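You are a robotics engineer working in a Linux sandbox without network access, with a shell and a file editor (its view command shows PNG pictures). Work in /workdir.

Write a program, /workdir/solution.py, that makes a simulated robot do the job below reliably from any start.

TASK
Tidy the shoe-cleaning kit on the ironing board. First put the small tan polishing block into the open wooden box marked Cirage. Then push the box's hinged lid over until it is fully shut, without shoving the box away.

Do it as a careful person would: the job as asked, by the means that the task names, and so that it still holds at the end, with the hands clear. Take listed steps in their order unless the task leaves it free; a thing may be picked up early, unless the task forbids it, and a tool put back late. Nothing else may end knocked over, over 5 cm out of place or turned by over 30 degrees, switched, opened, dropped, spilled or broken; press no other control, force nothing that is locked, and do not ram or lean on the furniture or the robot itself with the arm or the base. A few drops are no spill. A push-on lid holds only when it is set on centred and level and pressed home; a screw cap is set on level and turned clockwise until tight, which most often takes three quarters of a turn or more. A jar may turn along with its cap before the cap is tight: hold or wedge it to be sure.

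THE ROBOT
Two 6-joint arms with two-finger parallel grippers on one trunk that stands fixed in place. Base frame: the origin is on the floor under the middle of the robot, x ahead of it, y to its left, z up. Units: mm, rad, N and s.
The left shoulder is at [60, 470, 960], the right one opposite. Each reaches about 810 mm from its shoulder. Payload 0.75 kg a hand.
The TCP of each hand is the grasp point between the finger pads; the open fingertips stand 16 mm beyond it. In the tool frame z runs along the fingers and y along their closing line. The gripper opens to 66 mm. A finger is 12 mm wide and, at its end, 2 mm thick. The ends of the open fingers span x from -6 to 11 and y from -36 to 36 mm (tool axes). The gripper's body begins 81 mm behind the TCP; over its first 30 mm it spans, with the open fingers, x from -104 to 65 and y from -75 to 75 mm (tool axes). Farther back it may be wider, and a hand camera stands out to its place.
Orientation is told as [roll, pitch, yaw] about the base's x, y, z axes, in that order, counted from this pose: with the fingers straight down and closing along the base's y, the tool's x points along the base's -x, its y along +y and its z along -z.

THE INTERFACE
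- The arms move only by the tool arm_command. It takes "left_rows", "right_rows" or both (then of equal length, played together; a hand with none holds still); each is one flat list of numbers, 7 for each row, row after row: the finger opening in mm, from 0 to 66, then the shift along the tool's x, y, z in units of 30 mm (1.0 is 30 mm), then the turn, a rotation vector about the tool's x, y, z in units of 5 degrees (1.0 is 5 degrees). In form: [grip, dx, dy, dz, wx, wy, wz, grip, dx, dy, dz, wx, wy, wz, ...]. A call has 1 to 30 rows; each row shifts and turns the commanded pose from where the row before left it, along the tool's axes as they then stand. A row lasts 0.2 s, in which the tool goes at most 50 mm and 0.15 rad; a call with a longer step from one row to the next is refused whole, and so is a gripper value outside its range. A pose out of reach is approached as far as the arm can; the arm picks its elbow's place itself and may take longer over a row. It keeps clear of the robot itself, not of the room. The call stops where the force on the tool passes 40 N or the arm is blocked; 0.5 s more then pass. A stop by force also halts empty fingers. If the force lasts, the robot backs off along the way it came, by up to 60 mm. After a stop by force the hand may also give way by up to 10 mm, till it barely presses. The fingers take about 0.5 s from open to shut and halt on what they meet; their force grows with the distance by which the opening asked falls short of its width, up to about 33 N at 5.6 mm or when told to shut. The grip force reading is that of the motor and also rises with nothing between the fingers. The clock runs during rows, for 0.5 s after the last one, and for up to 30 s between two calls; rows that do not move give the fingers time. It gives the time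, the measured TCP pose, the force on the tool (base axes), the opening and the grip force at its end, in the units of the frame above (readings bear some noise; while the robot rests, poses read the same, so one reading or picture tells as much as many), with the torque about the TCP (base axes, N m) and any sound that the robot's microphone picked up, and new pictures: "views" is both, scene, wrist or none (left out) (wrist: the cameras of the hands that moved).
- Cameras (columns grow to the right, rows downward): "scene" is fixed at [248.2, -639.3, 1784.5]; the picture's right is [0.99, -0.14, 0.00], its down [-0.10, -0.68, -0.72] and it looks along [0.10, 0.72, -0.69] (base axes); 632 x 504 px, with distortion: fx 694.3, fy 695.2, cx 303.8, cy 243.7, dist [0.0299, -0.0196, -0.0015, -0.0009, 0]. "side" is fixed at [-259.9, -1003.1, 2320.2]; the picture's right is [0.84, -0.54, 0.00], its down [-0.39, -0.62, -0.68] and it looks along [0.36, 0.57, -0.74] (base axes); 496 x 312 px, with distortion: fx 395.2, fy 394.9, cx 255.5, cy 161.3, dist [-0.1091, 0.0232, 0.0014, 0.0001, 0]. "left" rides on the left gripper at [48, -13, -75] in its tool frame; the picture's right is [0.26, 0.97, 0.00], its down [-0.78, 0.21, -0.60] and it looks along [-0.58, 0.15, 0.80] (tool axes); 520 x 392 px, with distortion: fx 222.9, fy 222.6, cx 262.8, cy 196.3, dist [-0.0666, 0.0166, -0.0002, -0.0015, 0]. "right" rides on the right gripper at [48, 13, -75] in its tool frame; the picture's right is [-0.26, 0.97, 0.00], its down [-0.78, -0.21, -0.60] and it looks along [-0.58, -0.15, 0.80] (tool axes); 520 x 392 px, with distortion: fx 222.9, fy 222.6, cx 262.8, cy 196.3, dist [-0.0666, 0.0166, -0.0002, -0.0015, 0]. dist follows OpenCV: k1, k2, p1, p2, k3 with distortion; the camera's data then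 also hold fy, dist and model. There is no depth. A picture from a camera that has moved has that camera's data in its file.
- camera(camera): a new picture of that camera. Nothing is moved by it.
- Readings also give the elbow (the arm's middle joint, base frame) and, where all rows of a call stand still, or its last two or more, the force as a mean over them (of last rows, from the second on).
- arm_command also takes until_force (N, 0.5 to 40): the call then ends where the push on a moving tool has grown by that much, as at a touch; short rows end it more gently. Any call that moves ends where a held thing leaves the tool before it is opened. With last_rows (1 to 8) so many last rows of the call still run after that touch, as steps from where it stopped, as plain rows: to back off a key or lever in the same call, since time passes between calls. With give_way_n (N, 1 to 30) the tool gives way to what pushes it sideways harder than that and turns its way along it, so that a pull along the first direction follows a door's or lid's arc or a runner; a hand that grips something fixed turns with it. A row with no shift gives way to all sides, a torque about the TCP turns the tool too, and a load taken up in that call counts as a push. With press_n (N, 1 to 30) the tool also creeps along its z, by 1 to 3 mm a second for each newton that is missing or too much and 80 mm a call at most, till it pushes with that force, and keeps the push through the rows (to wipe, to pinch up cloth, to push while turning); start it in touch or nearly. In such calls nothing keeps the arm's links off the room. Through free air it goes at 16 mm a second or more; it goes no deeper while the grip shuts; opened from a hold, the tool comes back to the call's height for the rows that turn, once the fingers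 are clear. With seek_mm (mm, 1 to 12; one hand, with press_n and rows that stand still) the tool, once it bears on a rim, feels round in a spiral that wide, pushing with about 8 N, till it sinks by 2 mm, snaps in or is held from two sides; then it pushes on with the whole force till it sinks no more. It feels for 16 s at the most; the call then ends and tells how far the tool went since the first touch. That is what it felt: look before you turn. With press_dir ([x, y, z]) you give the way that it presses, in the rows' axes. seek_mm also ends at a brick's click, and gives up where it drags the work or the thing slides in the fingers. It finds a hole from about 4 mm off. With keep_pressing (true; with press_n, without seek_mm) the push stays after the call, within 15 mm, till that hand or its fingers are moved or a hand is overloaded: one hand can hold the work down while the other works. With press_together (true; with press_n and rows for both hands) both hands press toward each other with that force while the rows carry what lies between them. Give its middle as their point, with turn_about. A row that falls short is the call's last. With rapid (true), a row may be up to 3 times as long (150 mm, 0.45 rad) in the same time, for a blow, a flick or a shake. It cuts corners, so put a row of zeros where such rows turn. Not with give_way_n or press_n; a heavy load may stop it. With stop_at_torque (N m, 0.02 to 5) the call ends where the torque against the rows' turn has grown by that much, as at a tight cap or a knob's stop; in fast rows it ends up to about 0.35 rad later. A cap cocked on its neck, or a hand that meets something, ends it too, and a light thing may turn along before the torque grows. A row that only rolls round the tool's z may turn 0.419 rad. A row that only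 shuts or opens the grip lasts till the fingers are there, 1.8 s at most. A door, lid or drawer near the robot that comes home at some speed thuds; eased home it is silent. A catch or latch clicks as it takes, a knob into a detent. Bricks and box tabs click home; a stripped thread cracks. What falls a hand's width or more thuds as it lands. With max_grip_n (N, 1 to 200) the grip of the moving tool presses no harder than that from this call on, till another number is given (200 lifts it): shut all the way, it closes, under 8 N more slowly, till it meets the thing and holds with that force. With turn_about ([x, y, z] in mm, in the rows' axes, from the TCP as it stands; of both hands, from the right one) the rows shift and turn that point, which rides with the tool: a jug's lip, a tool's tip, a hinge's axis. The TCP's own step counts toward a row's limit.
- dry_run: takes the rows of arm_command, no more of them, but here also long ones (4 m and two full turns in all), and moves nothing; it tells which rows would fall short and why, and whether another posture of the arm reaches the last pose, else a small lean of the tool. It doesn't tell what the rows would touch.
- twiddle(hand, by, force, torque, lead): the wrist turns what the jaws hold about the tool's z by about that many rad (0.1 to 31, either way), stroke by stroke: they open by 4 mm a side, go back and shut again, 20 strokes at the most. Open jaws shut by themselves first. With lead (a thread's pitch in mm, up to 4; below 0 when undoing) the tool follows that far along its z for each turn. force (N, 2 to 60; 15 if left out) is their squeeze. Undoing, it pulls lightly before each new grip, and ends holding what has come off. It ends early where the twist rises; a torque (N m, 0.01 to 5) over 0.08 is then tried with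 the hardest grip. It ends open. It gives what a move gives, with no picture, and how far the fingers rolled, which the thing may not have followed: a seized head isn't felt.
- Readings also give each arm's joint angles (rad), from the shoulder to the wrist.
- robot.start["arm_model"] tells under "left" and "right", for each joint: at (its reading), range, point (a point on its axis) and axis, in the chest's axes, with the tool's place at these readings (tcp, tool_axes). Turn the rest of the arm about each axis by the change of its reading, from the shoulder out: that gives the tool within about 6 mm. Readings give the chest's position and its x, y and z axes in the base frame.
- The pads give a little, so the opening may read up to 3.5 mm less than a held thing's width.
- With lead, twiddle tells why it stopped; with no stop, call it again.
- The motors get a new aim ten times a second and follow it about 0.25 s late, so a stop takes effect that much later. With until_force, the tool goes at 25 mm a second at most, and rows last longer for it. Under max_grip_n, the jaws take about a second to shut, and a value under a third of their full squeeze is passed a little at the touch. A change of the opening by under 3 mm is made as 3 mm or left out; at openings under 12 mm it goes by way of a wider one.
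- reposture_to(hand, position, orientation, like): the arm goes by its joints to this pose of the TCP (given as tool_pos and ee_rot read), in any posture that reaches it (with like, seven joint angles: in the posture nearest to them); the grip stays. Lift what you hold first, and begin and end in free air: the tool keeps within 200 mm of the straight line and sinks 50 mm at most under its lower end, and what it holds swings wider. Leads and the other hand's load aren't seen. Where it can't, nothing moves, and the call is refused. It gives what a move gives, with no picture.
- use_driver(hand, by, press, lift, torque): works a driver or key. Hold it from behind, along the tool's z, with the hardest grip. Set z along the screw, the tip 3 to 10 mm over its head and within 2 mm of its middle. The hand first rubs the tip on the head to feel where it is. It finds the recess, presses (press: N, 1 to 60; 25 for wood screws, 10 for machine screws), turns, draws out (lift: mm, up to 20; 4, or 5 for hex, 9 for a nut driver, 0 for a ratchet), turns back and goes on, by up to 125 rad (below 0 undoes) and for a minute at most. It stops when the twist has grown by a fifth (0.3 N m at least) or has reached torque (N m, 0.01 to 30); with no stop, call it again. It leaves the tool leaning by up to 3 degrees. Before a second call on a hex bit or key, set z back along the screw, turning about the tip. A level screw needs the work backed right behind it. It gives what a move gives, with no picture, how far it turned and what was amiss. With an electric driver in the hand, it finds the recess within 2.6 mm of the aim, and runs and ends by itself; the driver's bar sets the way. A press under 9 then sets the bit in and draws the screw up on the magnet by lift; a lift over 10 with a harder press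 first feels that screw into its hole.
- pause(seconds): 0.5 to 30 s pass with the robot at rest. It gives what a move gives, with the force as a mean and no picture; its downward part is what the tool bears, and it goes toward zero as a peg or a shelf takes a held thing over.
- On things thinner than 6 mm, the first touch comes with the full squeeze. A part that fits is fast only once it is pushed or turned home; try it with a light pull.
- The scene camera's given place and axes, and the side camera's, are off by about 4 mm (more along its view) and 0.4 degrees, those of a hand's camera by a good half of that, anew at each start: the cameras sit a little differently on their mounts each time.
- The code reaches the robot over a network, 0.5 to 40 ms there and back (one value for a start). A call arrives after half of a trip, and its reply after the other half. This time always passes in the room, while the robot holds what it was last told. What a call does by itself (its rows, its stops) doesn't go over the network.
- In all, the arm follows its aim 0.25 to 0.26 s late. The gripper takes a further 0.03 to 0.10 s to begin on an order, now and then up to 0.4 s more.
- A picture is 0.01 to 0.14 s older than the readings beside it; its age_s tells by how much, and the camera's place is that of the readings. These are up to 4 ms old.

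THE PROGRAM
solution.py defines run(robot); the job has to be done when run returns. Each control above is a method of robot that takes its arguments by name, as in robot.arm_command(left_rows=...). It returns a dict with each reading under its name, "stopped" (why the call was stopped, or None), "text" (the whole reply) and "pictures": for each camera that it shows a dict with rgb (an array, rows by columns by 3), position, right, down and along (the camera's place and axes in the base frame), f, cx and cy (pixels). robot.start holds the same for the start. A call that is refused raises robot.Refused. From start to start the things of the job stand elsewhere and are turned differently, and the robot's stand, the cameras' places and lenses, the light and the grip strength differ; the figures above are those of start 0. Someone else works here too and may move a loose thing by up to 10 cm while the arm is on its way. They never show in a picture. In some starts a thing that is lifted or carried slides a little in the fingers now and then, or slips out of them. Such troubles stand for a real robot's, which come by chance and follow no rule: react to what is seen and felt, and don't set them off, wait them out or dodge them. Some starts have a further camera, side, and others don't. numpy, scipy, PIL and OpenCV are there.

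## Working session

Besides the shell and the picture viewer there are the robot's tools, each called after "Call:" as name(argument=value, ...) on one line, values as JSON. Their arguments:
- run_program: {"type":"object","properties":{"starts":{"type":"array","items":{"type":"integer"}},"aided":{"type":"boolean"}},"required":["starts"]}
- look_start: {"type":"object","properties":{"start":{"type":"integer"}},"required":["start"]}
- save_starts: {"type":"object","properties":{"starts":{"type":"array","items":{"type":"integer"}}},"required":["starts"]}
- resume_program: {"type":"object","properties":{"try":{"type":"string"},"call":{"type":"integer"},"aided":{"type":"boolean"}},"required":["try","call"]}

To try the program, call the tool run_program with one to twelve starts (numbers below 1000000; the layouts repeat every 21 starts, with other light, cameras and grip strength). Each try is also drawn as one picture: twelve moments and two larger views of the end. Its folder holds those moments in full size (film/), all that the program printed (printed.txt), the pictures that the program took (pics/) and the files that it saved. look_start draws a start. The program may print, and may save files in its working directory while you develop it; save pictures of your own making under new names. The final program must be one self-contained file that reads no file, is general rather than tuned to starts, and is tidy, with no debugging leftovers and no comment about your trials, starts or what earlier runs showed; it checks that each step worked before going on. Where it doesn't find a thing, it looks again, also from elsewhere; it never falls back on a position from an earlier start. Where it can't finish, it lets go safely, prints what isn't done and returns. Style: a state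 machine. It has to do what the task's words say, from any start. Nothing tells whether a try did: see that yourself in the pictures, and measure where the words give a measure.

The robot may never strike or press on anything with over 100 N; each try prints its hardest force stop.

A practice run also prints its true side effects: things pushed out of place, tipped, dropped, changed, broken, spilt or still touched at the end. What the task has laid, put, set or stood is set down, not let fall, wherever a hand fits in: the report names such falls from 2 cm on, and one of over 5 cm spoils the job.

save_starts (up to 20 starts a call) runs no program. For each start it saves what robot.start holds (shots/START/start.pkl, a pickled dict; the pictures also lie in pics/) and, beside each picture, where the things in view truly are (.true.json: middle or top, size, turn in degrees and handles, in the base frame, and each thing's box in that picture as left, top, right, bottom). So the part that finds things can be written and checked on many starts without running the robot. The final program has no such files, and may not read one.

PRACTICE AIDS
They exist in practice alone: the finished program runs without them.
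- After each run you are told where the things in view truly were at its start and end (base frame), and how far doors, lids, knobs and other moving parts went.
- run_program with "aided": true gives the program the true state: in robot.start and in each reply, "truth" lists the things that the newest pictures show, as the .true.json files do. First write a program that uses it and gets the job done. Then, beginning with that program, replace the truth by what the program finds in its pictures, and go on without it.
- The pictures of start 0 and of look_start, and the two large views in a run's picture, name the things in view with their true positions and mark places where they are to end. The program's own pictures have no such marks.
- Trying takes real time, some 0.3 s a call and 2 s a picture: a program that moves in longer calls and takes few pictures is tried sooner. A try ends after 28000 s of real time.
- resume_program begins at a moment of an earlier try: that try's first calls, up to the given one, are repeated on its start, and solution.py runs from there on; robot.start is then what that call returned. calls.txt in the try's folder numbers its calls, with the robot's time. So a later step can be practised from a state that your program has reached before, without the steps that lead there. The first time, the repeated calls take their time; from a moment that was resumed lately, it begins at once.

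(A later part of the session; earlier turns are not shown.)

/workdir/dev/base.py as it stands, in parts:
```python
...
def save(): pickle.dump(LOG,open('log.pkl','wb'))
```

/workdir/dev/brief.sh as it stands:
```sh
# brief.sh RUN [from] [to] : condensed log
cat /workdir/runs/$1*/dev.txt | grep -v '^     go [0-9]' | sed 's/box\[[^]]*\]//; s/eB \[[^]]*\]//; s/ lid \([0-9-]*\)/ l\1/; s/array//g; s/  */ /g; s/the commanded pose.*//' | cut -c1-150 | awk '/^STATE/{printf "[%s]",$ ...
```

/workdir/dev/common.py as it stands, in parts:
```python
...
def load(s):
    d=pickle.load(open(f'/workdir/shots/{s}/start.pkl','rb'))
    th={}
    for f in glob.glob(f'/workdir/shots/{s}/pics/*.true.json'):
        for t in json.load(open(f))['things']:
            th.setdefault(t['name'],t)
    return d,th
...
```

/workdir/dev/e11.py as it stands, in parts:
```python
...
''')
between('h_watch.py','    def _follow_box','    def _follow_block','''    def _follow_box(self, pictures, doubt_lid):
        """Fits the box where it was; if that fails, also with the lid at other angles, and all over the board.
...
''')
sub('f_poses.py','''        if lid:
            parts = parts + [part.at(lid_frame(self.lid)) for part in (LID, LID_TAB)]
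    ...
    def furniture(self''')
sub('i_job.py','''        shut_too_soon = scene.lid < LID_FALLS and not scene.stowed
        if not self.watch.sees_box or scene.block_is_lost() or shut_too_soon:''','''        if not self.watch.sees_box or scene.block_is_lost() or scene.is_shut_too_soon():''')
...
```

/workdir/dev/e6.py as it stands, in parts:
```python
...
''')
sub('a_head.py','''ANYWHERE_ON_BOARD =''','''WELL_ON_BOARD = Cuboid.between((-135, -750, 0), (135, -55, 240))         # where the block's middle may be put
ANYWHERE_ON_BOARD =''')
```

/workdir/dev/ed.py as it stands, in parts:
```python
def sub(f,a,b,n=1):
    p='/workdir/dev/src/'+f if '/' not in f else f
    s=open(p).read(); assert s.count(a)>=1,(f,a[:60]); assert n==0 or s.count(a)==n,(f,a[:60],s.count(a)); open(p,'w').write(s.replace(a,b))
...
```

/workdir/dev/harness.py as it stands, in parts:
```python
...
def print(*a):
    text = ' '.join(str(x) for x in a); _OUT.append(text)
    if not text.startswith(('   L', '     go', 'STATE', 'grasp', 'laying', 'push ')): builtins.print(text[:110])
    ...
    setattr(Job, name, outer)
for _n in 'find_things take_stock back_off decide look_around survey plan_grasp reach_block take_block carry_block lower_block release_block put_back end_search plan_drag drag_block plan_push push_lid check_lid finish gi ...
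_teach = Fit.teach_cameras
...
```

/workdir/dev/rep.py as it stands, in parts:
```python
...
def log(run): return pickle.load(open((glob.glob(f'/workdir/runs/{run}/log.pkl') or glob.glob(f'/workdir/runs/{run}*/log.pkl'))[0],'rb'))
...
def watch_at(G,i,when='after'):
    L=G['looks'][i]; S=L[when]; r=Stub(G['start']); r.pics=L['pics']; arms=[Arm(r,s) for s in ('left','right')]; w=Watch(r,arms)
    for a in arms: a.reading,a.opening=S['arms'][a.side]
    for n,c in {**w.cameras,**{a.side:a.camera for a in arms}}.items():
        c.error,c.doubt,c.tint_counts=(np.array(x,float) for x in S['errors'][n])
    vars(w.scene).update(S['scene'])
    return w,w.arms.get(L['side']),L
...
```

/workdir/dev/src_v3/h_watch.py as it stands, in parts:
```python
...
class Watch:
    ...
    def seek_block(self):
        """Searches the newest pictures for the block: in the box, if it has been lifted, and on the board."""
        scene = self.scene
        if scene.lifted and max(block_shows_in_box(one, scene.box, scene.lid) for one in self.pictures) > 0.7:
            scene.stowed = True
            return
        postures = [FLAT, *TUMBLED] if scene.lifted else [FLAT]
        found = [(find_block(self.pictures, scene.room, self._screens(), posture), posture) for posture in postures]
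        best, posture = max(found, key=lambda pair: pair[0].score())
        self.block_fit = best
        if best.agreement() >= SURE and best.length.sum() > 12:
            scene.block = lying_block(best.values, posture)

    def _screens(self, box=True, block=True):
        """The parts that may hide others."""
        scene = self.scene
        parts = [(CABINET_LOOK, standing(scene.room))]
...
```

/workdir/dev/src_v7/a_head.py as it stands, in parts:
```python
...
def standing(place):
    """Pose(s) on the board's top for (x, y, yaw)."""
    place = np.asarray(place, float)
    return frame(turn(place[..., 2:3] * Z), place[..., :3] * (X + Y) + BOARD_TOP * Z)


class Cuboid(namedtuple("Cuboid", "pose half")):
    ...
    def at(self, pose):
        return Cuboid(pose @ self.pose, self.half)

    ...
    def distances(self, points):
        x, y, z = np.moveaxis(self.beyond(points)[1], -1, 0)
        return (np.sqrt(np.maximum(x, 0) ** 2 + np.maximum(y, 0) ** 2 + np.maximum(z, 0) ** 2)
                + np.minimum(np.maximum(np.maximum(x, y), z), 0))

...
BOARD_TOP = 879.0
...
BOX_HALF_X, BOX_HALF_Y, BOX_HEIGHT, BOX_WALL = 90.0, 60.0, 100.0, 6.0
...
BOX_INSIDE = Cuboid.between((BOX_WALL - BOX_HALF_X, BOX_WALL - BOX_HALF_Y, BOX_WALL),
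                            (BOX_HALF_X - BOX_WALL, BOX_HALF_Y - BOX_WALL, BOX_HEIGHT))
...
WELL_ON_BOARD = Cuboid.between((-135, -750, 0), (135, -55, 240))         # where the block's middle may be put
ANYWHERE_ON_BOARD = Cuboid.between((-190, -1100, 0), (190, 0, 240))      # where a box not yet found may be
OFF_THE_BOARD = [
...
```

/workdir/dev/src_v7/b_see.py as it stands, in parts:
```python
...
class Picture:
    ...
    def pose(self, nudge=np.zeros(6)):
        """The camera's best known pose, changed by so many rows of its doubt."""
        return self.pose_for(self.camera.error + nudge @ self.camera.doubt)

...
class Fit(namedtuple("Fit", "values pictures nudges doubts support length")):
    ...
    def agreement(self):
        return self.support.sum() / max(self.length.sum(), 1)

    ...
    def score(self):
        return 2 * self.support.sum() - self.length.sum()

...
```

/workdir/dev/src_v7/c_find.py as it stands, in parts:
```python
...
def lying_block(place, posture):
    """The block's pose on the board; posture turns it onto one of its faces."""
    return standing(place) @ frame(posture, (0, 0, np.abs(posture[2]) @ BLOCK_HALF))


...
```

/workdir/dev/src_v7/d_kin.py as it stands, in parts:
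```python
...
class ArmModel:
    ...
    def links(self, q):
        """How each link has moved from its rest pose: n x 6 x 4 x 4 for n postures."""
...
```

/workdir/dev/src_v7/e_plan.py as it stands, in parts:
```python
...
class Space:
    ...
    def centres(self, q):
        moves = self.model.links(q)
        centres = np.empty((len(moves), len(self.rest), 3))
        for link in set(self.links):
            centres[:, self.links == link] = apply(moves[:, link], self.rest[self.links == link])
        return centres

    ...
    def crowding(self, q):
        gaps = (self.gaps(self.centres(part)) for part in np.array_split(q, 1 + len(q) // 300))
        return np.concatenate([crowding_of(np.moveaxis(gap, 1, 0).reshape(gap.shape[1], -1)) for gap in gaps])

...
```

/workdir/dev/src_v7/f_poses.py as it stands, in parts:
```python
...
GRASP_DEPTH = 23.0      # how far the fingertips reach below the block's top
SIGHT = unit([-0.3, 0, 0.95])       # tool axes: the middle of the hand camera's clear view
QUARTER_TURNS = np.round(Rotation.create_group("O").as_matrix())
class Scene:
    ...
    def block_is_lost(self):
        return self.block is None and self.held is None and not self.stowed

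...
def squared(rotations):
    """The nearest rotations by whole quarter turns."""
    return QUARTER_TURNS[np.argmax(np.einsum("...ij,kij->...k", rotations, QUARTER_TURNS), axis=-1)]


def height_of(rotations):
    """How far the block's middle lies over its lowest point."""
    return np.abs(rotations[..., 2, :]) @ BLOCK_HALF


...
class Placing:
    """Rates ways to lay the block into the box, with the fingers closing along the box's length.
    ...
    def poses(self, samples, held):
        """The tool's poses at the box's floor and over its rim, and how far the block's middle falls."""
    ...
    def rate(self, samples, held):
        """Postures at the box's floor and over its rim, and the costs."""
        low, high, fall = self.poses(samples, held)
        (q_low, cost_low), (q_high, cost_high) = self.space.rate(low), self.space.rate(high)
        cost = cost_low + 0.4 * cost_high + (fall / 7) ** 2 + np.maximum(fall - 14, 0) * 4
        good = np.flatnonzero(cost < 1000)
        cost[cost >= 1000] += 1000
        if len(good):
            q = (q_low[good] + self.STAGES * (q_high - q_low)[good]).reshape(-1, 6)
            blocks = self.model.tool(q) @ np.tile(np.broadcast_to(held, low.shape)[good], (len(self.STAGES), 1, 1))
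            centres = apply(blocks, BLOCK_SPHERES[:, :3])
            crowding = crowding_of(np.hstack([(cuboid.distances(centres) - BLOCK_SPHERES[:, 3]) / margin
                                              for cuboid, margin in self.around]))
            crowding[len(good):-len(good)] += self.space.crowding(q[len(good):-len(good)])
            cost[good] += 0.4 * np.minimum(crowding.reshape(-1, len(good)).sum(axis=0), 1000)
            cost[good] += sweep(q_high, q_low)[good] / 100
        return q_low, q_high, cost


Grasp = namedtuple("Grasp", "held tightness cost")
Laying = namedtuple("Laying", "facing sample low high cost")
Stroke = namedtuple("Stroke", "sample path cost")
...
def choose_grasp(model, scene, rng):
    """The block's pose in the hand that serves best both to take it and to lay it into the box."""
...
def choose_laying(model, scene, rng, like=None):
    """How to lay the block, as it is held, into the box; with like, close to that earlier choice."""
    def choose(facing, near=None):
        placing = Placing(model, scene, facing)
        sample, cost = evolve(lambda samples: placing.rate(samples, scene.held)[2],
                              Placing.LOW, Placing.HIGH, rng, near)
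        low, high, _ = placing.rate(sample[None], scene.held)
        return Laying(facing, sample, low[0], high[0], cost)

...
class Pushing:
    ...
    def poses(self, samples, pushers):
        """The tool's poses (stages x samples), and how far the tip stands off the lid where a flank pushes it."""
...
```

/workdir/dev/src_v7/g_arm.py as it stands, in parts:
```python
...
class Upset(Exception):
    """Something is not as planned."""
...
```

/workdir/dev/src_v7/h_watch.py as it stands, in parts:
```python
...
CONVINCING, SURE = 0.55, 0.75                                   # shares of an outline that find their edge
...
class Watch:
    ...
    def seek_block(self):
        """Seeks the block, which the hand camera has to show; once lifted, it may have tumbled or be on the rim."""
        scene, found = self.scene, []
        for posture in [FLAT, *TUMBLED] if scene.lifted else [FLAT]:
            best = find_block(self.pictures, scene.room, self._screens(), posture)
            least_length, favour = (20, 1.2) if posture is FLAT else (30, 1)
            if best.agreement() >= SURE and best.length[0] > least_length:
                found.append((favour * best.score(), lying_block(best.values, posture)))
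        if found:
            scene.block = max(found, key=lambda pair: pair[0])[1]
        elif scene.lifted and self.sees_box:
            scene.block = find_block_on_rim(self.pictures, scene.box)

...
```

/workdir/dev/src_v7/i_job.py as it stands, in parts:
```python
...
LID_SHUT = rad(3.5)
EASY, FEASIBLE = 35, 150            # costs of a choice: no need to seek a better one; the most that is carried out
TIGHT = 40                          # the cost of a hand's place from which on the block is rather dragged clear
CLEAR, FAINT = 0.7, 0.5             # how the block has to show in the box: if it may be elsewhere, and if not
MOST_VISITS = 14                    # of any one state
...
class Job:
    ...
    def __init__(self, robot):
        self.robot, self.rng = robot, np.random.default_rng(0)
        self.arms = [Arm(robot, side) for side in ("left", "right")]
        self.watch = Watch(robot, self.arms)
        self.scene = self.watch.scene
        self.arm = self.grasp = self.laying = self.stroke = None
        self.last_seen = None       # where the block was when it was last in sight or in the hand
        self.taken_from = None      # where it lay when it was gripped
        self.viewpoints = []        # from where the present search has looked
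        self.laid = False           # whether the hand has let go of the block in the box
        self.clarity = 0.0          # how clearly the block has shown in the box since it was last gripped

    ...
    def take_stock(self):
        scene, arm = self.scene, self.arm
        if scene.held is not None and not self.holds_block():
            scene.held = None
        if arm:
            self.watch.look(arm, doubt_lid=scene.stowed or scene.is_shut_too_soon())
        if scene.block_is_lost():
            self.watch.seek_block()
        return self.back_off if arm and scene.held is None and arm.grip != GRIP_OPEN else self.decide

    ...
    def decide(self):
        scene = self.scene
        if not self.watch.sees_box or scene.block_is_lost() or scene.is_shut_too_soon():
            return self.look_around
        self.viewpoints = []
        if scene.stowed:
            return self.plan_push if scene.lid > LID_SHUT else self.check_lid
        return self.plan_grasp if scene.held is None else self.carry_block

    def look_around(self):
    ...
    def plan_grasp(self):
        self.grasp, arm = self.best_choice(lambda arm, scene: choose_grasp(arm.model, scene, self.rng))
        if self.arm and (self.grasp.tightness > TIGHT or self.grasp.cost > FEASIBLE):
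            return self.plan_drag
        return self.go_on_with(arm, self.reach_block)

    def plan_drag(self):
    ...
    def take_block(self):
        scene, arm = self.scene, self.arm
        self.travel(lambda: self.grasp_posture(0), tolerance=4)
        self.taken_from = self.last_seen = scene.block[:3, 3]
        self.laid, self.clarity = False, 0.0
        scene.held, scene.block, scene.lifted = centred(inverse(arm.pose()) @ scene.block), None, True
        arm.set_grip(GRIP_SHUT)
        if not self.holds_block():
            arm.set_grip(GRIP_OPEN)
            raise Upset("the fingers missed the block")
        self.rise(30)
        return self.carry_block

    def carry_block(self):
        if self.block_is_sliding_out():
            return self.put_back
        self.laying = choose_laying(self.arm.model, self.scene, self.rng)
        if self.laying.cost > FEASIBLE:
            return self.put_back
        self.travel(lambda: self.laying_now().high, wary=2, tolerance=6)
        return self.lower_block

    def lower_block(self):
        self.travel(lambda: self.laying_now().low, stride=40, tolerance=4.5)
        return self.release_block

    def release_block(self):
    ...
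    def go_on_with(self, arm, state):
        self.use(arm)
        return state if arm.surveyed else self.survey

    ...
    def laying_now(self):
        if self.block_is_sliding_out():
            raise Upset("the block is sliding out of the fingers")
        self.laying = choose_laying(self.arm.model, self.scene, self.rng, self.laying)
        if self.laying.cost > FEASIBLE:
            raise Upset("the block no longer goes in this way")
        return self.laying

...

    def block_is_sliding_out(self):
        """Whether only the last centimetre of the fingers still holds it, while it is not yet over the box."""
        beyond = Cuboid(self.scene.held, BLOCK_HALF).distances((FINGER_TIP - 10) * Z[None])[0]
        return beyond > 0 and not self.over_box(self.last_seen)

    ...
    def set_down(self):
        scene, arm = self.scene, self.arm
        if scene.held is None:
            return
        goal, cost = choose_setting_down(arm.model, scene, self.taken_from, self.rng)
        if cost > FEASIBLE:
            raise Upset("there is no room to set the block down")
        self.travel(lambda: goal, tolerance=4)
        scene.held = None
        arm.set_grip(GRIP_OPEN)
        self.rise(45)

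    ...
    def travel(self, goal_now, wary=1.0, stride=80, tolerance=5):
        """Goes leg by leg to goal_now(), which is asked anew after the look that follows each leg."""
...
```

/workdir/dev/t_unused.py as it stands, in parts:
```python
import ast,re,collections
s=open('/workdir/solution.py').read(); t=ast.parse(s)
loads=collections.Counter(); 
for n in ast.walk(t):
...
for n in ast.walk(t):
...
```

View /workdir/runs/024_start629/film.png

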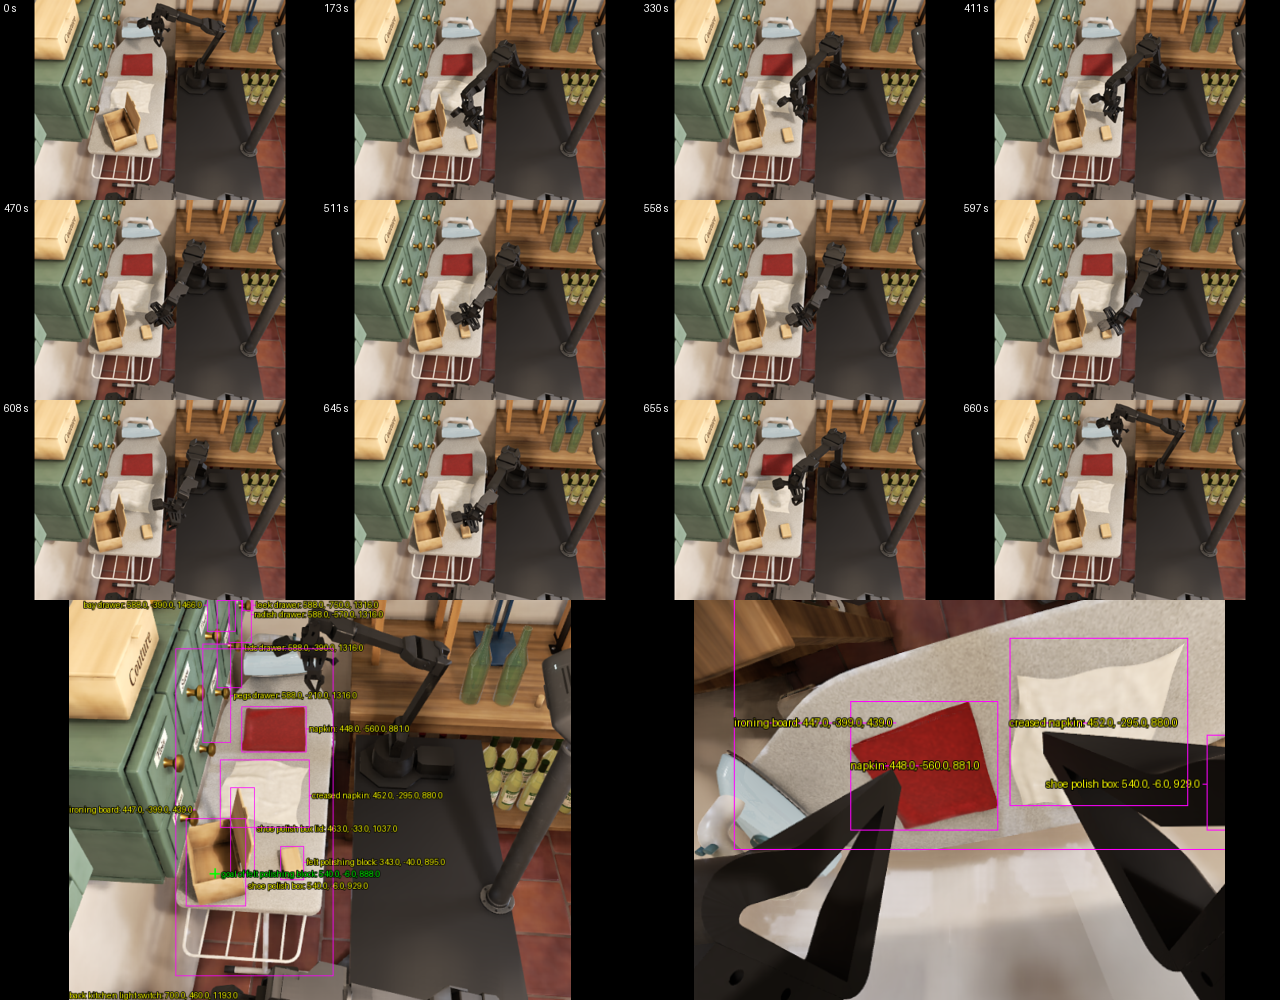

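```bash
cd /workdir/dev; bash brief.sh 024_start650 | sed 's/ blk\[[^]]*\]//; s/ eK \[[^]]*\]//; s/ w 4[89].0//' | awk '/^ L/ && !/F (3[3-9]|4[0-9])/ {next} {print}' | cut -c1-130; cat t_stop.py
```

```text
[find_things] L0 c0 t0 tl 100 tilt 0/0
[decide][plan_grasp]grasp left 80 tight 3
[survey] L1 c3 t32 l100 tl 100 tilt 0/0 d 4.9 F 15
[decide][plan_grasp]grasp left 82 tight 2
[reach_block] L3 c9 t69 l99 tl 100 tilt 0/0 d 2.6 F 15
[take_block] L6 c19 t79 l99 tl 100 tilt 0/0 d 2.7 F 8
take_block: the arm stopped: stopped in row 8 (left hand): the held thing left the tool; 
[take_stock] L7 c23 t84 l99 tl 100 d 0.6 F 1
 go seek: stowed False block (([306.1, 30.1, 895. ]), ([0., 0., 1.])) None
[back_off] L8 c26 t89 l99 tl 100 tilt 0/0 d 2.3 F 10
[take_stock] L11 c35 t97 l100 tl 100 tilt 0/0 d 1.0 F 12
[decide][plan_grasp]grasp left 80 tight 2
[reach_block] L12 c38 t126 l100 tl 100 tilt 0/0 d 2.0 F 7
reach_block: the block is not where it was
[take_stock] L14 c43 t128 l100 tl 100 tilt 0/0 d 0.7 F 6
[decide][plan_grasp] L15 c46 t158 l99 tl 100 tilt 0/0 d 1.1 F 8
grasp right 72 tight 7
[survey] L18 c55 t170 l99 tl 100 tilt 0/0 d 15.3 F 17
[decide][plan_grasp]grasp right 84 tight 8
[reach_block] L20 c61 t207 l99 tl 100 tilt 0/0 d 3.4 F 18
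[take_block] L26 c80 t225 l100 tl 100 tilt 0/0 d 1.0 F 8
[carry_block] L28 c87 t246 l100 tl 100 tilt 15/15 held [19.4 1.9 20.3] w 48.9 d 1.3 F 11
laying 68 [ 10.8 6.4 -0.6 -0.5 -0. 1. 15.5 -21.3 -0.3 -0.3]
[lower_block] L36 c111 t269 l99 tl 100 tilt 45/49 held [19.5 2. 20.9] w 48.9 d 1.1 F 35
lower_block: the arm stopped: stopped in row 4 (right hand): the force on the tool passed its limit at 40 N (the readings are from
[take_stock] L38 c119 t278 l100 tl 101 tilt 32/35 held [19.5 2. 20.9] w 48.9 d 2.8 F 11
[decide][carry_block]laying 69 [ 9.7 6.5 -0.6 -0.5 -0. 1. 16.4 -24.3 -0.3 -0.3]
carry_block: the arm stopped: stopped in row 6 (right hand): the force on the tool passed its limit at 40 N (the readings are from
[take_stock] L39 c122 t290 l100 tl 101 tilt 33/37 held [19.5 2. 20.9] w 48.9 d 1.3 F 16
[decide][carry_block]laying 69 [ 11.2 6.2 -0.6 -0.5 -0. 1. 17.6 -24.2 -0.3 -0.3]
carry_block: the arm stopped: stopped in row 7 (right hand): the force on the tool passed its limit at 40 N (the readings are from
[take_stock] L40 c125 t302 l100 tl 101 tilt 35/38 held [19.5 2. 20.9] w 48.9 d 0.6 F 11
[decide][carry_block]laying 69 [ 10.7 6. -0.6 -0.5 -0. 1. 21.8 -25.3 -0.3 -0.3]
carry_block: the arm stopped: stopped in row 11 (right hand): the force on the tool passed its limit at 40 N (the readings are fro
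[take_stock] L41 c128 t314 l100 tl 101 tilt 43/46 held [19.5 2. 20.9] w 48.9 d 0.7 F 20
[decide][carry_block]laying 69 [ 9.9 5.5 -0.6 -0.6 -0. 1. 18.5 -22.6 -0.3 -0.3]
carry_block: the arm stopped: stopped in row 4 (right hand): the force on the tool passed its limit at 40 N (the readings are from
[take_stock] L42 c131 t325 l100 tl 101 tilt 44/46 held [19.5 2. 20.9] w 48.9 d 0.5 F 8
[decide][carry_block] L43 c134 t336 l100 tl 101 tilt 53/55 held [19.5 2. 20.9] w 48.9 d 1.4 F 36
laying 70 [ 10.4 6. -0.6 -0.5 -0. 1. 8.3 -24.2 -0.3 -0.4]
[lower_block] L44 c138 t340 l100 tl 101 tilt 45/48 held [19.5 2. 20.9] w 48.9 d 1.7 F 36
 L45 c141 t343 l100 tl 101 tilt 40/43 held [19.5 2. 20.9] w 48.9 d 0.7 F 38
 L47 c147 t348 l100 tl 101 tilt 32/33 held [19.5 2. 20.9] w 48.9 d 1.9 F 35
[release_block]release_block: the arm stopped: stopped in row 10 (right hand): the force on the tool passed its limit at 40 N (the
[take_stock] L48 c151 t353 l100 tl 101 d 2.1 F 11
 go seek: stowed False block False None
[back_off] L49 c154 t359 l100 tl 101 d 0.8 F 14
 L54 c169 t372 l101 tl 101 d 1.2 F 34
[take_stock] L56 c175 t376 l101 tl 101 d 0.6 F 14
 go seek: stowed False block (([ 246., -401., 919.]), ([-1., 0., 0.])) None
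[decide][plan_grasp]grasp right 13 tight 0
[reach_block] L57 c178 t385 l101 tl 101 tilt 90/0 d 4.4 F 21
[take_block] L62 c194 t396 l100 tl 101 d 0.0 F 13
take_block: the block is not where it was
[take_stock] L63 c196 t396 l100 tl 101 d 0.0 F 13
 go seek: stowed False block False None
[decide][look_around] L64 c199 t401 l100 tl 101 d 0.0 F 10
[take_stock] L65 c201 t401 l100 tl 101 d 0.0 F 10
 go seek: stowed False block False None
[decide][look_around] L66 c204 t407 l100 tl 101 d 13.8 F 21
 go inside 0.99
[take_stock] L69 c212 t411 l100 tl 101 d 0.7 F 28
[decide][plan_push]grasp right 4 [17. 93.6 -0.1 -0.2 -0.8 -0.3 0.5]
[push_lid] L70 c215 t417 l100 tl 101 d 1.9 F 14
 !! call 225 heard thud
[take_stock] L74 c227 t429 l1 tl -0 d 2.0 F 27
[decide][check_lid] L75 c230 t434 l-0 tl -0 d 1.8 F 10
[finish]The block is in the box and the lis shut.
cpu 273 s, sim 434 s, looks 77
from rep import *
for r in sys.argv[1:]:
    G=log(r); print(r)
    for j,(kw,d) in enumerate(G['moves']):
        if d['stopped'] and 'force' in d['stopped']:
            side=[k for k in kw if k.endswith('_rows')][0][:-5]; p=np.array(d[side+'_tool_pos']); sh=ArmModel(G['start'],side).shoulder
            prev=G['moves'][j-1][1]
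            print('  t%.0f'%d['t'],d['stopped'][:22],'of',len(kw[side+'_rows'])//7,'pos',p,'reach %.0f'%np.linalg.norm(p-sh),'F',d[side+'_force'],'prevF',prev[side+'_force'],'q',np.round(d[side+'_joint angles'],2).tolist(),d.get('heard'))
```

```bash
cd /workdir/dev; OMP_NUM_THREADS=1 python t_stop.py 024_start650 017_start504 | cut -c1-220; cat > v2.py <<'E'
from rep import *
G=log('024_start650')
for kw,d in G['moves']:
    if d['stopped'] and 'force' in d['stopped']: print(d['stopped']); break
R=[]
import os
for p in sorted(glob.glob('/workdir/runs/0[12][0-9]_*/log.pkl')):
    try: G=pickle.load(open(p,'rb'))
    except Exception: continue
    if not isinstance(G,dict) or not G.get('moves'): continue
    for kw,d in G['moves']:
        side=[k for k in kw if k.endswith('_rows')][0][:-5]; q=np.array(d[side+'_joint angles'])
        R.append((q[3],np.linalg.norm(d[side+'_force']),bool(d['stopped'] and 'force' in d['stopped']),q[5]))
R=np.array(R,float); np.save('fr2.npy',R)
for a,b in zip([0,.5,.6,.7,.8,.9,1,1.2,1.5],[.5,.6,.7,.8,.9,1,1.2,1.5,4]):
    s=R[(R[:,0]>=a)&(R[:,0]<b)]
    if len(s): print(a,b,len(s),'F median %.0f 95%% %.0f max %.0f stops %d'%(np.median(s[:,1]),np.percentile(s[:,1],95),s[:,1].max(),s[:,2].sum()))
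E
OMP_NUM_THREADS=1 python v2.py
```

```text
024_start650
  t278 stopped in row 4 (righ of 4 pos [481.1 -12.2 949.2] reach 622 F [7.1, 7.3, 3.3] prevF [19.0, 17.9, 7.0] q [0.77, 0.87, 0.0, 0.59, 0.19, 1.4, 0.84] None
  t290 stopped in row 6 (righ of 14 pos [482.1 -11.4 960.5] reach 623 F [11.4, 10.2, 5.0] prevF [7.1, 7.3, 3.3] q [0.77, 0.86, 0.0, 0.6, 0.19, 1.39, 0.82] None
  t302 stopped in row 7 (righ of 13 pos [480.2  -9.6 976.7] reach 624 F [-6.7, -7.7, -2.6] prevF [11.4, 10.2, 5.0] q [0.77, 0.82, 0.0, 0.62, 0.21, 1.37, 0.82] None
  t314 stopped in row 11 (rig of 11 pos [ 487.5   -9.1 1022.1] reach 632 F [-13.9, -14.2, -4.7] prevF [-6.7, -7.7, -2.6] q [0.75, 0.73, 0.0, 0.66, 0.24, 1.29, 0.75] None
  t325 stopped in row 4 (righ of 7 pos [ 486.9   -9.5 1021. ] reach 631 F [-4.9, -5.9, -0.6] prevF [-13.9, -14.2, -4.7] q [0.75, 0.71, 0.0, 0.7, 0.25, 1.26, 0.74] None
  t353 stopped in row 10 (rig of 12 pos [480.7  -2.3 975.4] reach 629 F [-6.6, -8.2, -2.5] prevF [-10.5, -10.3, -3.9] q [0.77, 0.85, 0.0, 0.58, 0.23, 1.37, 0.78] None
017_start504
  t124 stopped in row 9 (righ of 10 pos [501.2 -24.  971.9] reach 627 F [-25.3, -24.1, -8.5] prevF [4.1, 2.9, 0.9] q [0.76, 0.82, 0.0, 0.63, 0.1, 1.34, 1.97] None
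stopped in row 4 (right hand): the force on the tool passed its limit at 40 N (the readings are from after the stop); the commanded pose is now the measured one
0 0.5 13 F median 19 95% 32 max 32 stops 0
0.5 0.6 44 F median 22 95% 38 max 40 stops 4
0.6 0.7 48 F median 25 95% 37 max 39 stops 4
0.7 0.8 176 F median 23 95% 36 max 38 stops 1
0.8 0.9 443 F median 20 95% 33 max 36 stops 0
0.9 1 324 F median 19 95% 30 max 34 stops 0
1 1.2 482 F median 11 95% 26 max 31 stops 0
1.2 1.5 689 F median 10 95% 23 max 28 stops 0
1.5 4 915 F median 12 95% 18 max 21 stops 0
```

```bash
cd /workdir/dev; cat > t_hard.py <<'E'
from rep import *
G=log('024_start629'); w,arm,L=watch_at(G,4); sc=w.scene; rng=np.random.default_rng(0)
print(sc.room,sc.box,np.degrees(sc.lid))
NAMES=['cab','knobs','cupb','wall','switch','board','rest','table','w-x','w+x','w-y','w+y','lid','tab']
def tell(model,sc,l):
    pl=Placing(model,sc,l.facing); lo,hi,fall=pl.poses(l.sample[None],sc.held)
    print('  lay cost %.0f fall %.0f'%(l.cost,fall[0]),l.sample.round(2).tolist())
    for n,q in (('low',l.low),('high',l.high)):
        c=pl.space.centres(q[None]); g=[(cu.distances(c)-pl.space.radii)[0] for cu,m in pl.space.obstacles]
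        print('   ',n,'elbow %.2f crowd %.0f'%(q[2],pl.space.crowding(q[None])[0]),{k:(round(float(x.min())),int(pl.space.links[x.argmin()]),int(x.argmin())) for k,x in zip(NAMES,g) if x.min()<16})
if __name__=='__main__':
  for side in ('right','left'):
    m=w.arms[side].model; t=time.time(); g=choose_grasp(m,sc,rng); print(side,'cost %.0f tight %.0f'%(g.cost,g.tightness),g.held[:3,3],'pitch %.0f'%np.degrees(np.arccos(-g.held[2,2])),'%.0f s'%(time.time()-t))
    s2=copy.copy(sc); s2.held,s2.block=g.held,None; tell(m,s2,choose_laying(m,s2,rng))
E
OMP_NUM_THREADS=1 python t_hard.py
```

```text
[441.6  90.7  -0. ] [536.8 -12.2   1.9] 104.36563211308804
right cost 199 tight 2 [13.9 -0.  11.9] pitch 9 11 s
  lay cost 180 fall 40 [1.99, -7.72, -0.53, -0.55, -0.21, 17.73, -6.44, 3.41, -0.09, -0.33]
    low elbow 0.49 crowd 23 {'w-x': (3, 5, 12), 'w+y': (3, 5, 56), 'lid': (2, 5, 77)}
    high elbow 0.76 crowd 2 {'lid': (14, 5, 77)}
left cost 195 tight 2 [-11.8  -0.   18.4] pitch 31 12 s
  lay cost 182 fall 42 [-11.83, -9.31, -0.09, 0.51, 0.56, 16.19, 4.53, -6.18, 0.09, 0.48]
    low elbow 0.48 crowd 13 {'w+x': (2, 5, 17), 'lid': (3, 5, 77)}
    high elbow 1.02 crowd 0 {}
```

```bash
cd /workdir/dev; cat > e12.py <<'E'
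from ed import *
# the fall has a hard limit
sub('f_poses.py','''SIGHT = unit''','''MOST_FALL = 42.0        # from this height at most the block is let go, where the hand does not get any lower
SIGHT = unit''')
sub('f_poses.py','''        cost = cost_low + 0.4 * cost_high + (fall / 7) ** 2 + np.maximum(fall - 14, 0) * 4
''','''        cost = cost_low + 0.4 * cost_high + (fall / 7) ** 2
        cost += 4 * np.maximum(fall - 14, 0) + 40 * np.maximum(fall - MOST_FALL + 4, 0)
''')
sub('f_poses.py','''Laying = namedtuple("Laying", "facing sample low high cost")''','''Laying = namedtuple("Laying", "facing sample low high fall cost")''')
sub('f_poses.py','''        return Laying(facing, sample, low[0], high[0], cost)''','''        return Laying(facing, sample, low[0], high[0], placing.poses(sample[None], scene.held)[2][0], cost)''')
sub('i_job.py','''EASY, FEASIBLE = 35, 150            # costs of a choice: no need to seek a better one; the most that is carried out
''','''EASY, FEASIBLE = 35, 150            # costs of a choice: no need to seek a better one; the most that is carried out
HARDEST_GRASP = 400                 # a grasp may cost more, as its cost counts in the block's fall in the box
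''')
sub('i_job.py','''        if self.arm and (self.grasp.tightness > TIGHT or self.grasp.cost > FEASIBLE):
            return self.plan_drag
        return self.go_on_with(arm, self.reach_block)
''','''        if self.arm and self.grasp.tightness > TIGHT:
            return self.plan_drag
        if self.arm and self.grasp.cost > HARDEST_GRASP:
            raise Upset("there is no room for the hand in the box")
        return self.go_on_with(arm, self.reach_block)
''')
sub('i_job.py','''        if self.laying.cost > FEASIBLE:
            return self.put_back
        self.travel(lambda: self.laying_now().high, wary=2, tolerance=6)
        return self.lower_block

    def lower_block(self):
        self.travel(lambda: self.laying_now().low, stride=40, tolerance=4.5)
        return self.release_block
''','''        if self.laying_is_too_dear():
            return self.put_back
        self.travel(lambda: self.laying_now().high, wary=2, tolerance=6)
        return self.lower_block

    def lower_block(self):
        self.travel(lambda: self.laying_now().low, stride=40, tolerance=4.5)
        return self.release_block

    def resume_lowering(self):
        """Goes on after a stop within the box; each further stop lets the block go from a little higher."""
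        self.stops += 1
        if self.fall() < min(max(self.laying.fall, 10) + 5 * self.stops, MOST_FALL):
            return self.release_block
        self.laying = choose_laying(self.arm.model, self.scene, self.rng, self.laying)
        return self.carry_block if self.laying_is_too_dear() else self.lower_block
''')
sub('i_job.py','''        return self.plan_grasp if scene.held is None else self.carry_block
''','''        if scene.held is None:
            return self.plan_grasp
        return self.resume_lowering if self.laying and self.holds_block_in_box() else self.carry_block
''')
sub('i_job.py','''        if self.laying.cost > FEASIBLE:
            raise Upset("the block no longer goes in this way")''','''        if self.laying_is_too_dear():
            raise Upset("the block no longer goes in this way")''')
sub('i_job.py','''    def block_is_sliding_out(self):''','''    def holds_block_in_box(self):
        block = self.arm.pose() @ self.scene.held
        return BOX_INSIDE.at(standing(self.scene.box)).distances(block[None, :3, 3])[0] < -10

    def fall(self):
        """How far the held block's middle would fall to the box's floor."""
        height = (self.arm.pose() @ self.scene.held)[2, 3] - BOARD_TOP - BOX_WALL
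        return height - height_of(squared(self.scene.held[:3, :3]))

    def laying_is_too_dear(self):
        return self.laying.cost > max(FEASIBLE, self.grasp.cost + 70)

    def block_is_sliding_out(self):''')
sub('i_job.py','''        self.laid = False           # whether''','''        self.stops = 0              # how often the lowering of the block has been stopped
        self.laid = False           # whether''')
sub('i_job.py','''        self.laid, self.clarity = False, 0.0
''','''        self.laying, self.stops, self.laid, self.clarity = None, 0, False, 0.0
''')
sub('i_job.py','''        if scene.block_is_lost():
            self.watch.seek_block()''','''        if scene.block_is_lost() and (self.viewpoints or not self.laid):
            self.watch.seek_block()''')
sub('h_watch.py','''            if best.agreement() >= SURE and best.length[0] > least_length:
                found.append((favour * best.score(), lying_block(best.values, posture)))
''','''            block = lying_block(best.values, posture)
            on_board = ANYWHERE_ON_BOARD.at(standing(scene.room)).distances(block[None, :3, 3])[0] < 0
            if on_board and best.agreement() >= SURE and best.length[0] > least_length:
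                found.append((favour * best.score(), block))
''')
sub('a_head.py','''# where a box not yet found may be''','''# where a thing not yet found may be''')
E
python e12.py; sed -i 's/ lower_block release_block/ lower_block resume_lowering release_block/' harness.py; awk 'length>120' src/*.py; python build.py dev; OMP_NUM_THREADS=1 python t_hard.py; cat fake.py | head -30
```

```text
[441.6  90.7  -0. ] [536.8 -12.2   1.9] 104.36563211308804
right cost 208 tight 2 [18.2 -0.  13. ] pitch 10 10 s
  lay cost 157 fall 36 [1.88, -7.47, -0.53, -0.59, -0.14, 11.99, -0.96, 1.44, -0.09, -0.47]
    low elbow 0.46 crowd 21 {'w-x': (3, 5, 12), 'w-y': (15, 5, 3), 'w+y': (5, 5, 32), 'lid': (3, 5, 77), 'tab': (12, 3, 102)}
    high elbow 0.83 crowd 1 {'lid': (13, 5, 57)}
left cost 186 tight 2 [14.1 -0.  11.8] pitch 8 12 s
  lay cost 160 fall 33 [-4.89, -6.06, -0.42, -0.37, 0.58, 6.25, 1.06, 5.74, 0.02, 0.29]
    low elbow 0.46 crowd 42 {'w+x': (1, 5, 58), 'w-y': (2, 5, 13), 'w+y': (7, 5, 77), 'lid': (1, 5, 77)}
    high elbow 0.76 crowd 1 {}
# dry test of the control flow: a fake robot that follows its commands exactly and returns the start pictures
import sys; sys.path.insert(0,'/workdir'); from common import load
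exec(open('/workdir/solution.py').read())
st,th=load(int(sys.argv[1]))
class R:
    start=st
    class Refused(Exception): pass
    def __init__(s): s.m={k:ArmModel(st,k) for k in('left','right')}; s.p={k:m.tool(m.rest) for k,m in s.m.items()}; s.n=0
    def camera(s,camera):
        s.n+=1
        if s.n>4: raise SystemExit
        return {'pictures':{camera:st['pictures'][camera]}}
    def arm_command(s,**kw):
        (k,rows),=kw.items(); k=k[:-5]; rows=np.array(rows).reshape(-1,7)
        assert np.linalg.norm(rows[:,1:4],axis=1).max()*30<50 and np.linalg.norm(rows[:,4:],axis=1).max()*rad(5)<.15
        for r in rows: s.p[k]=s.p[k]@frame(turn(r[4:]*rad(5)),r[1:4]*30)
        q=s.m[k].solve(s.p[k][None])[0][0]; d=dict(st); d['pictures']={}; d[k+'_joint angles']=np.insert(q,2,0); d['stopped']=None; print(len(rows),'rows'); return d
run(R())
```

```bash
cd /workdir/dev; sed -i 's/^MOST_FALL = 42.0 /MOST_FALL = 46.0 /; s/fall - MOST_FALL + 4, 0/fall - MOST_FALL + 8, 0/' src/f_poses.py; grep -n MOST_FALL src/*.py; python build.py dev; python t_unused.py | grep -v __init__; OMP_NUM_THREADS=1 python fake.py 20 | tail -3; rm -f log.pkl.tmp
```

```text
src/f_poses.py:7:MOST_FALL = 46.0        # from this height at most the block is let go, where the hand does not get any lower
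src/f_poses.py:154:        cost += 4 * np.maximum(fall - 14, 0) + 40 * np.maximum(fall - MOST_FALL + 8, 0)
src/i_job.py:174:        if self.fall() < min(max(self.laying.fall, 10) + 5 * self.stops, MOST_FALL):
unused local plan_grasp Dragging
unused local _note s
15 rows
6 rows
cpu 63 s, sim 0 s, looks 3
```

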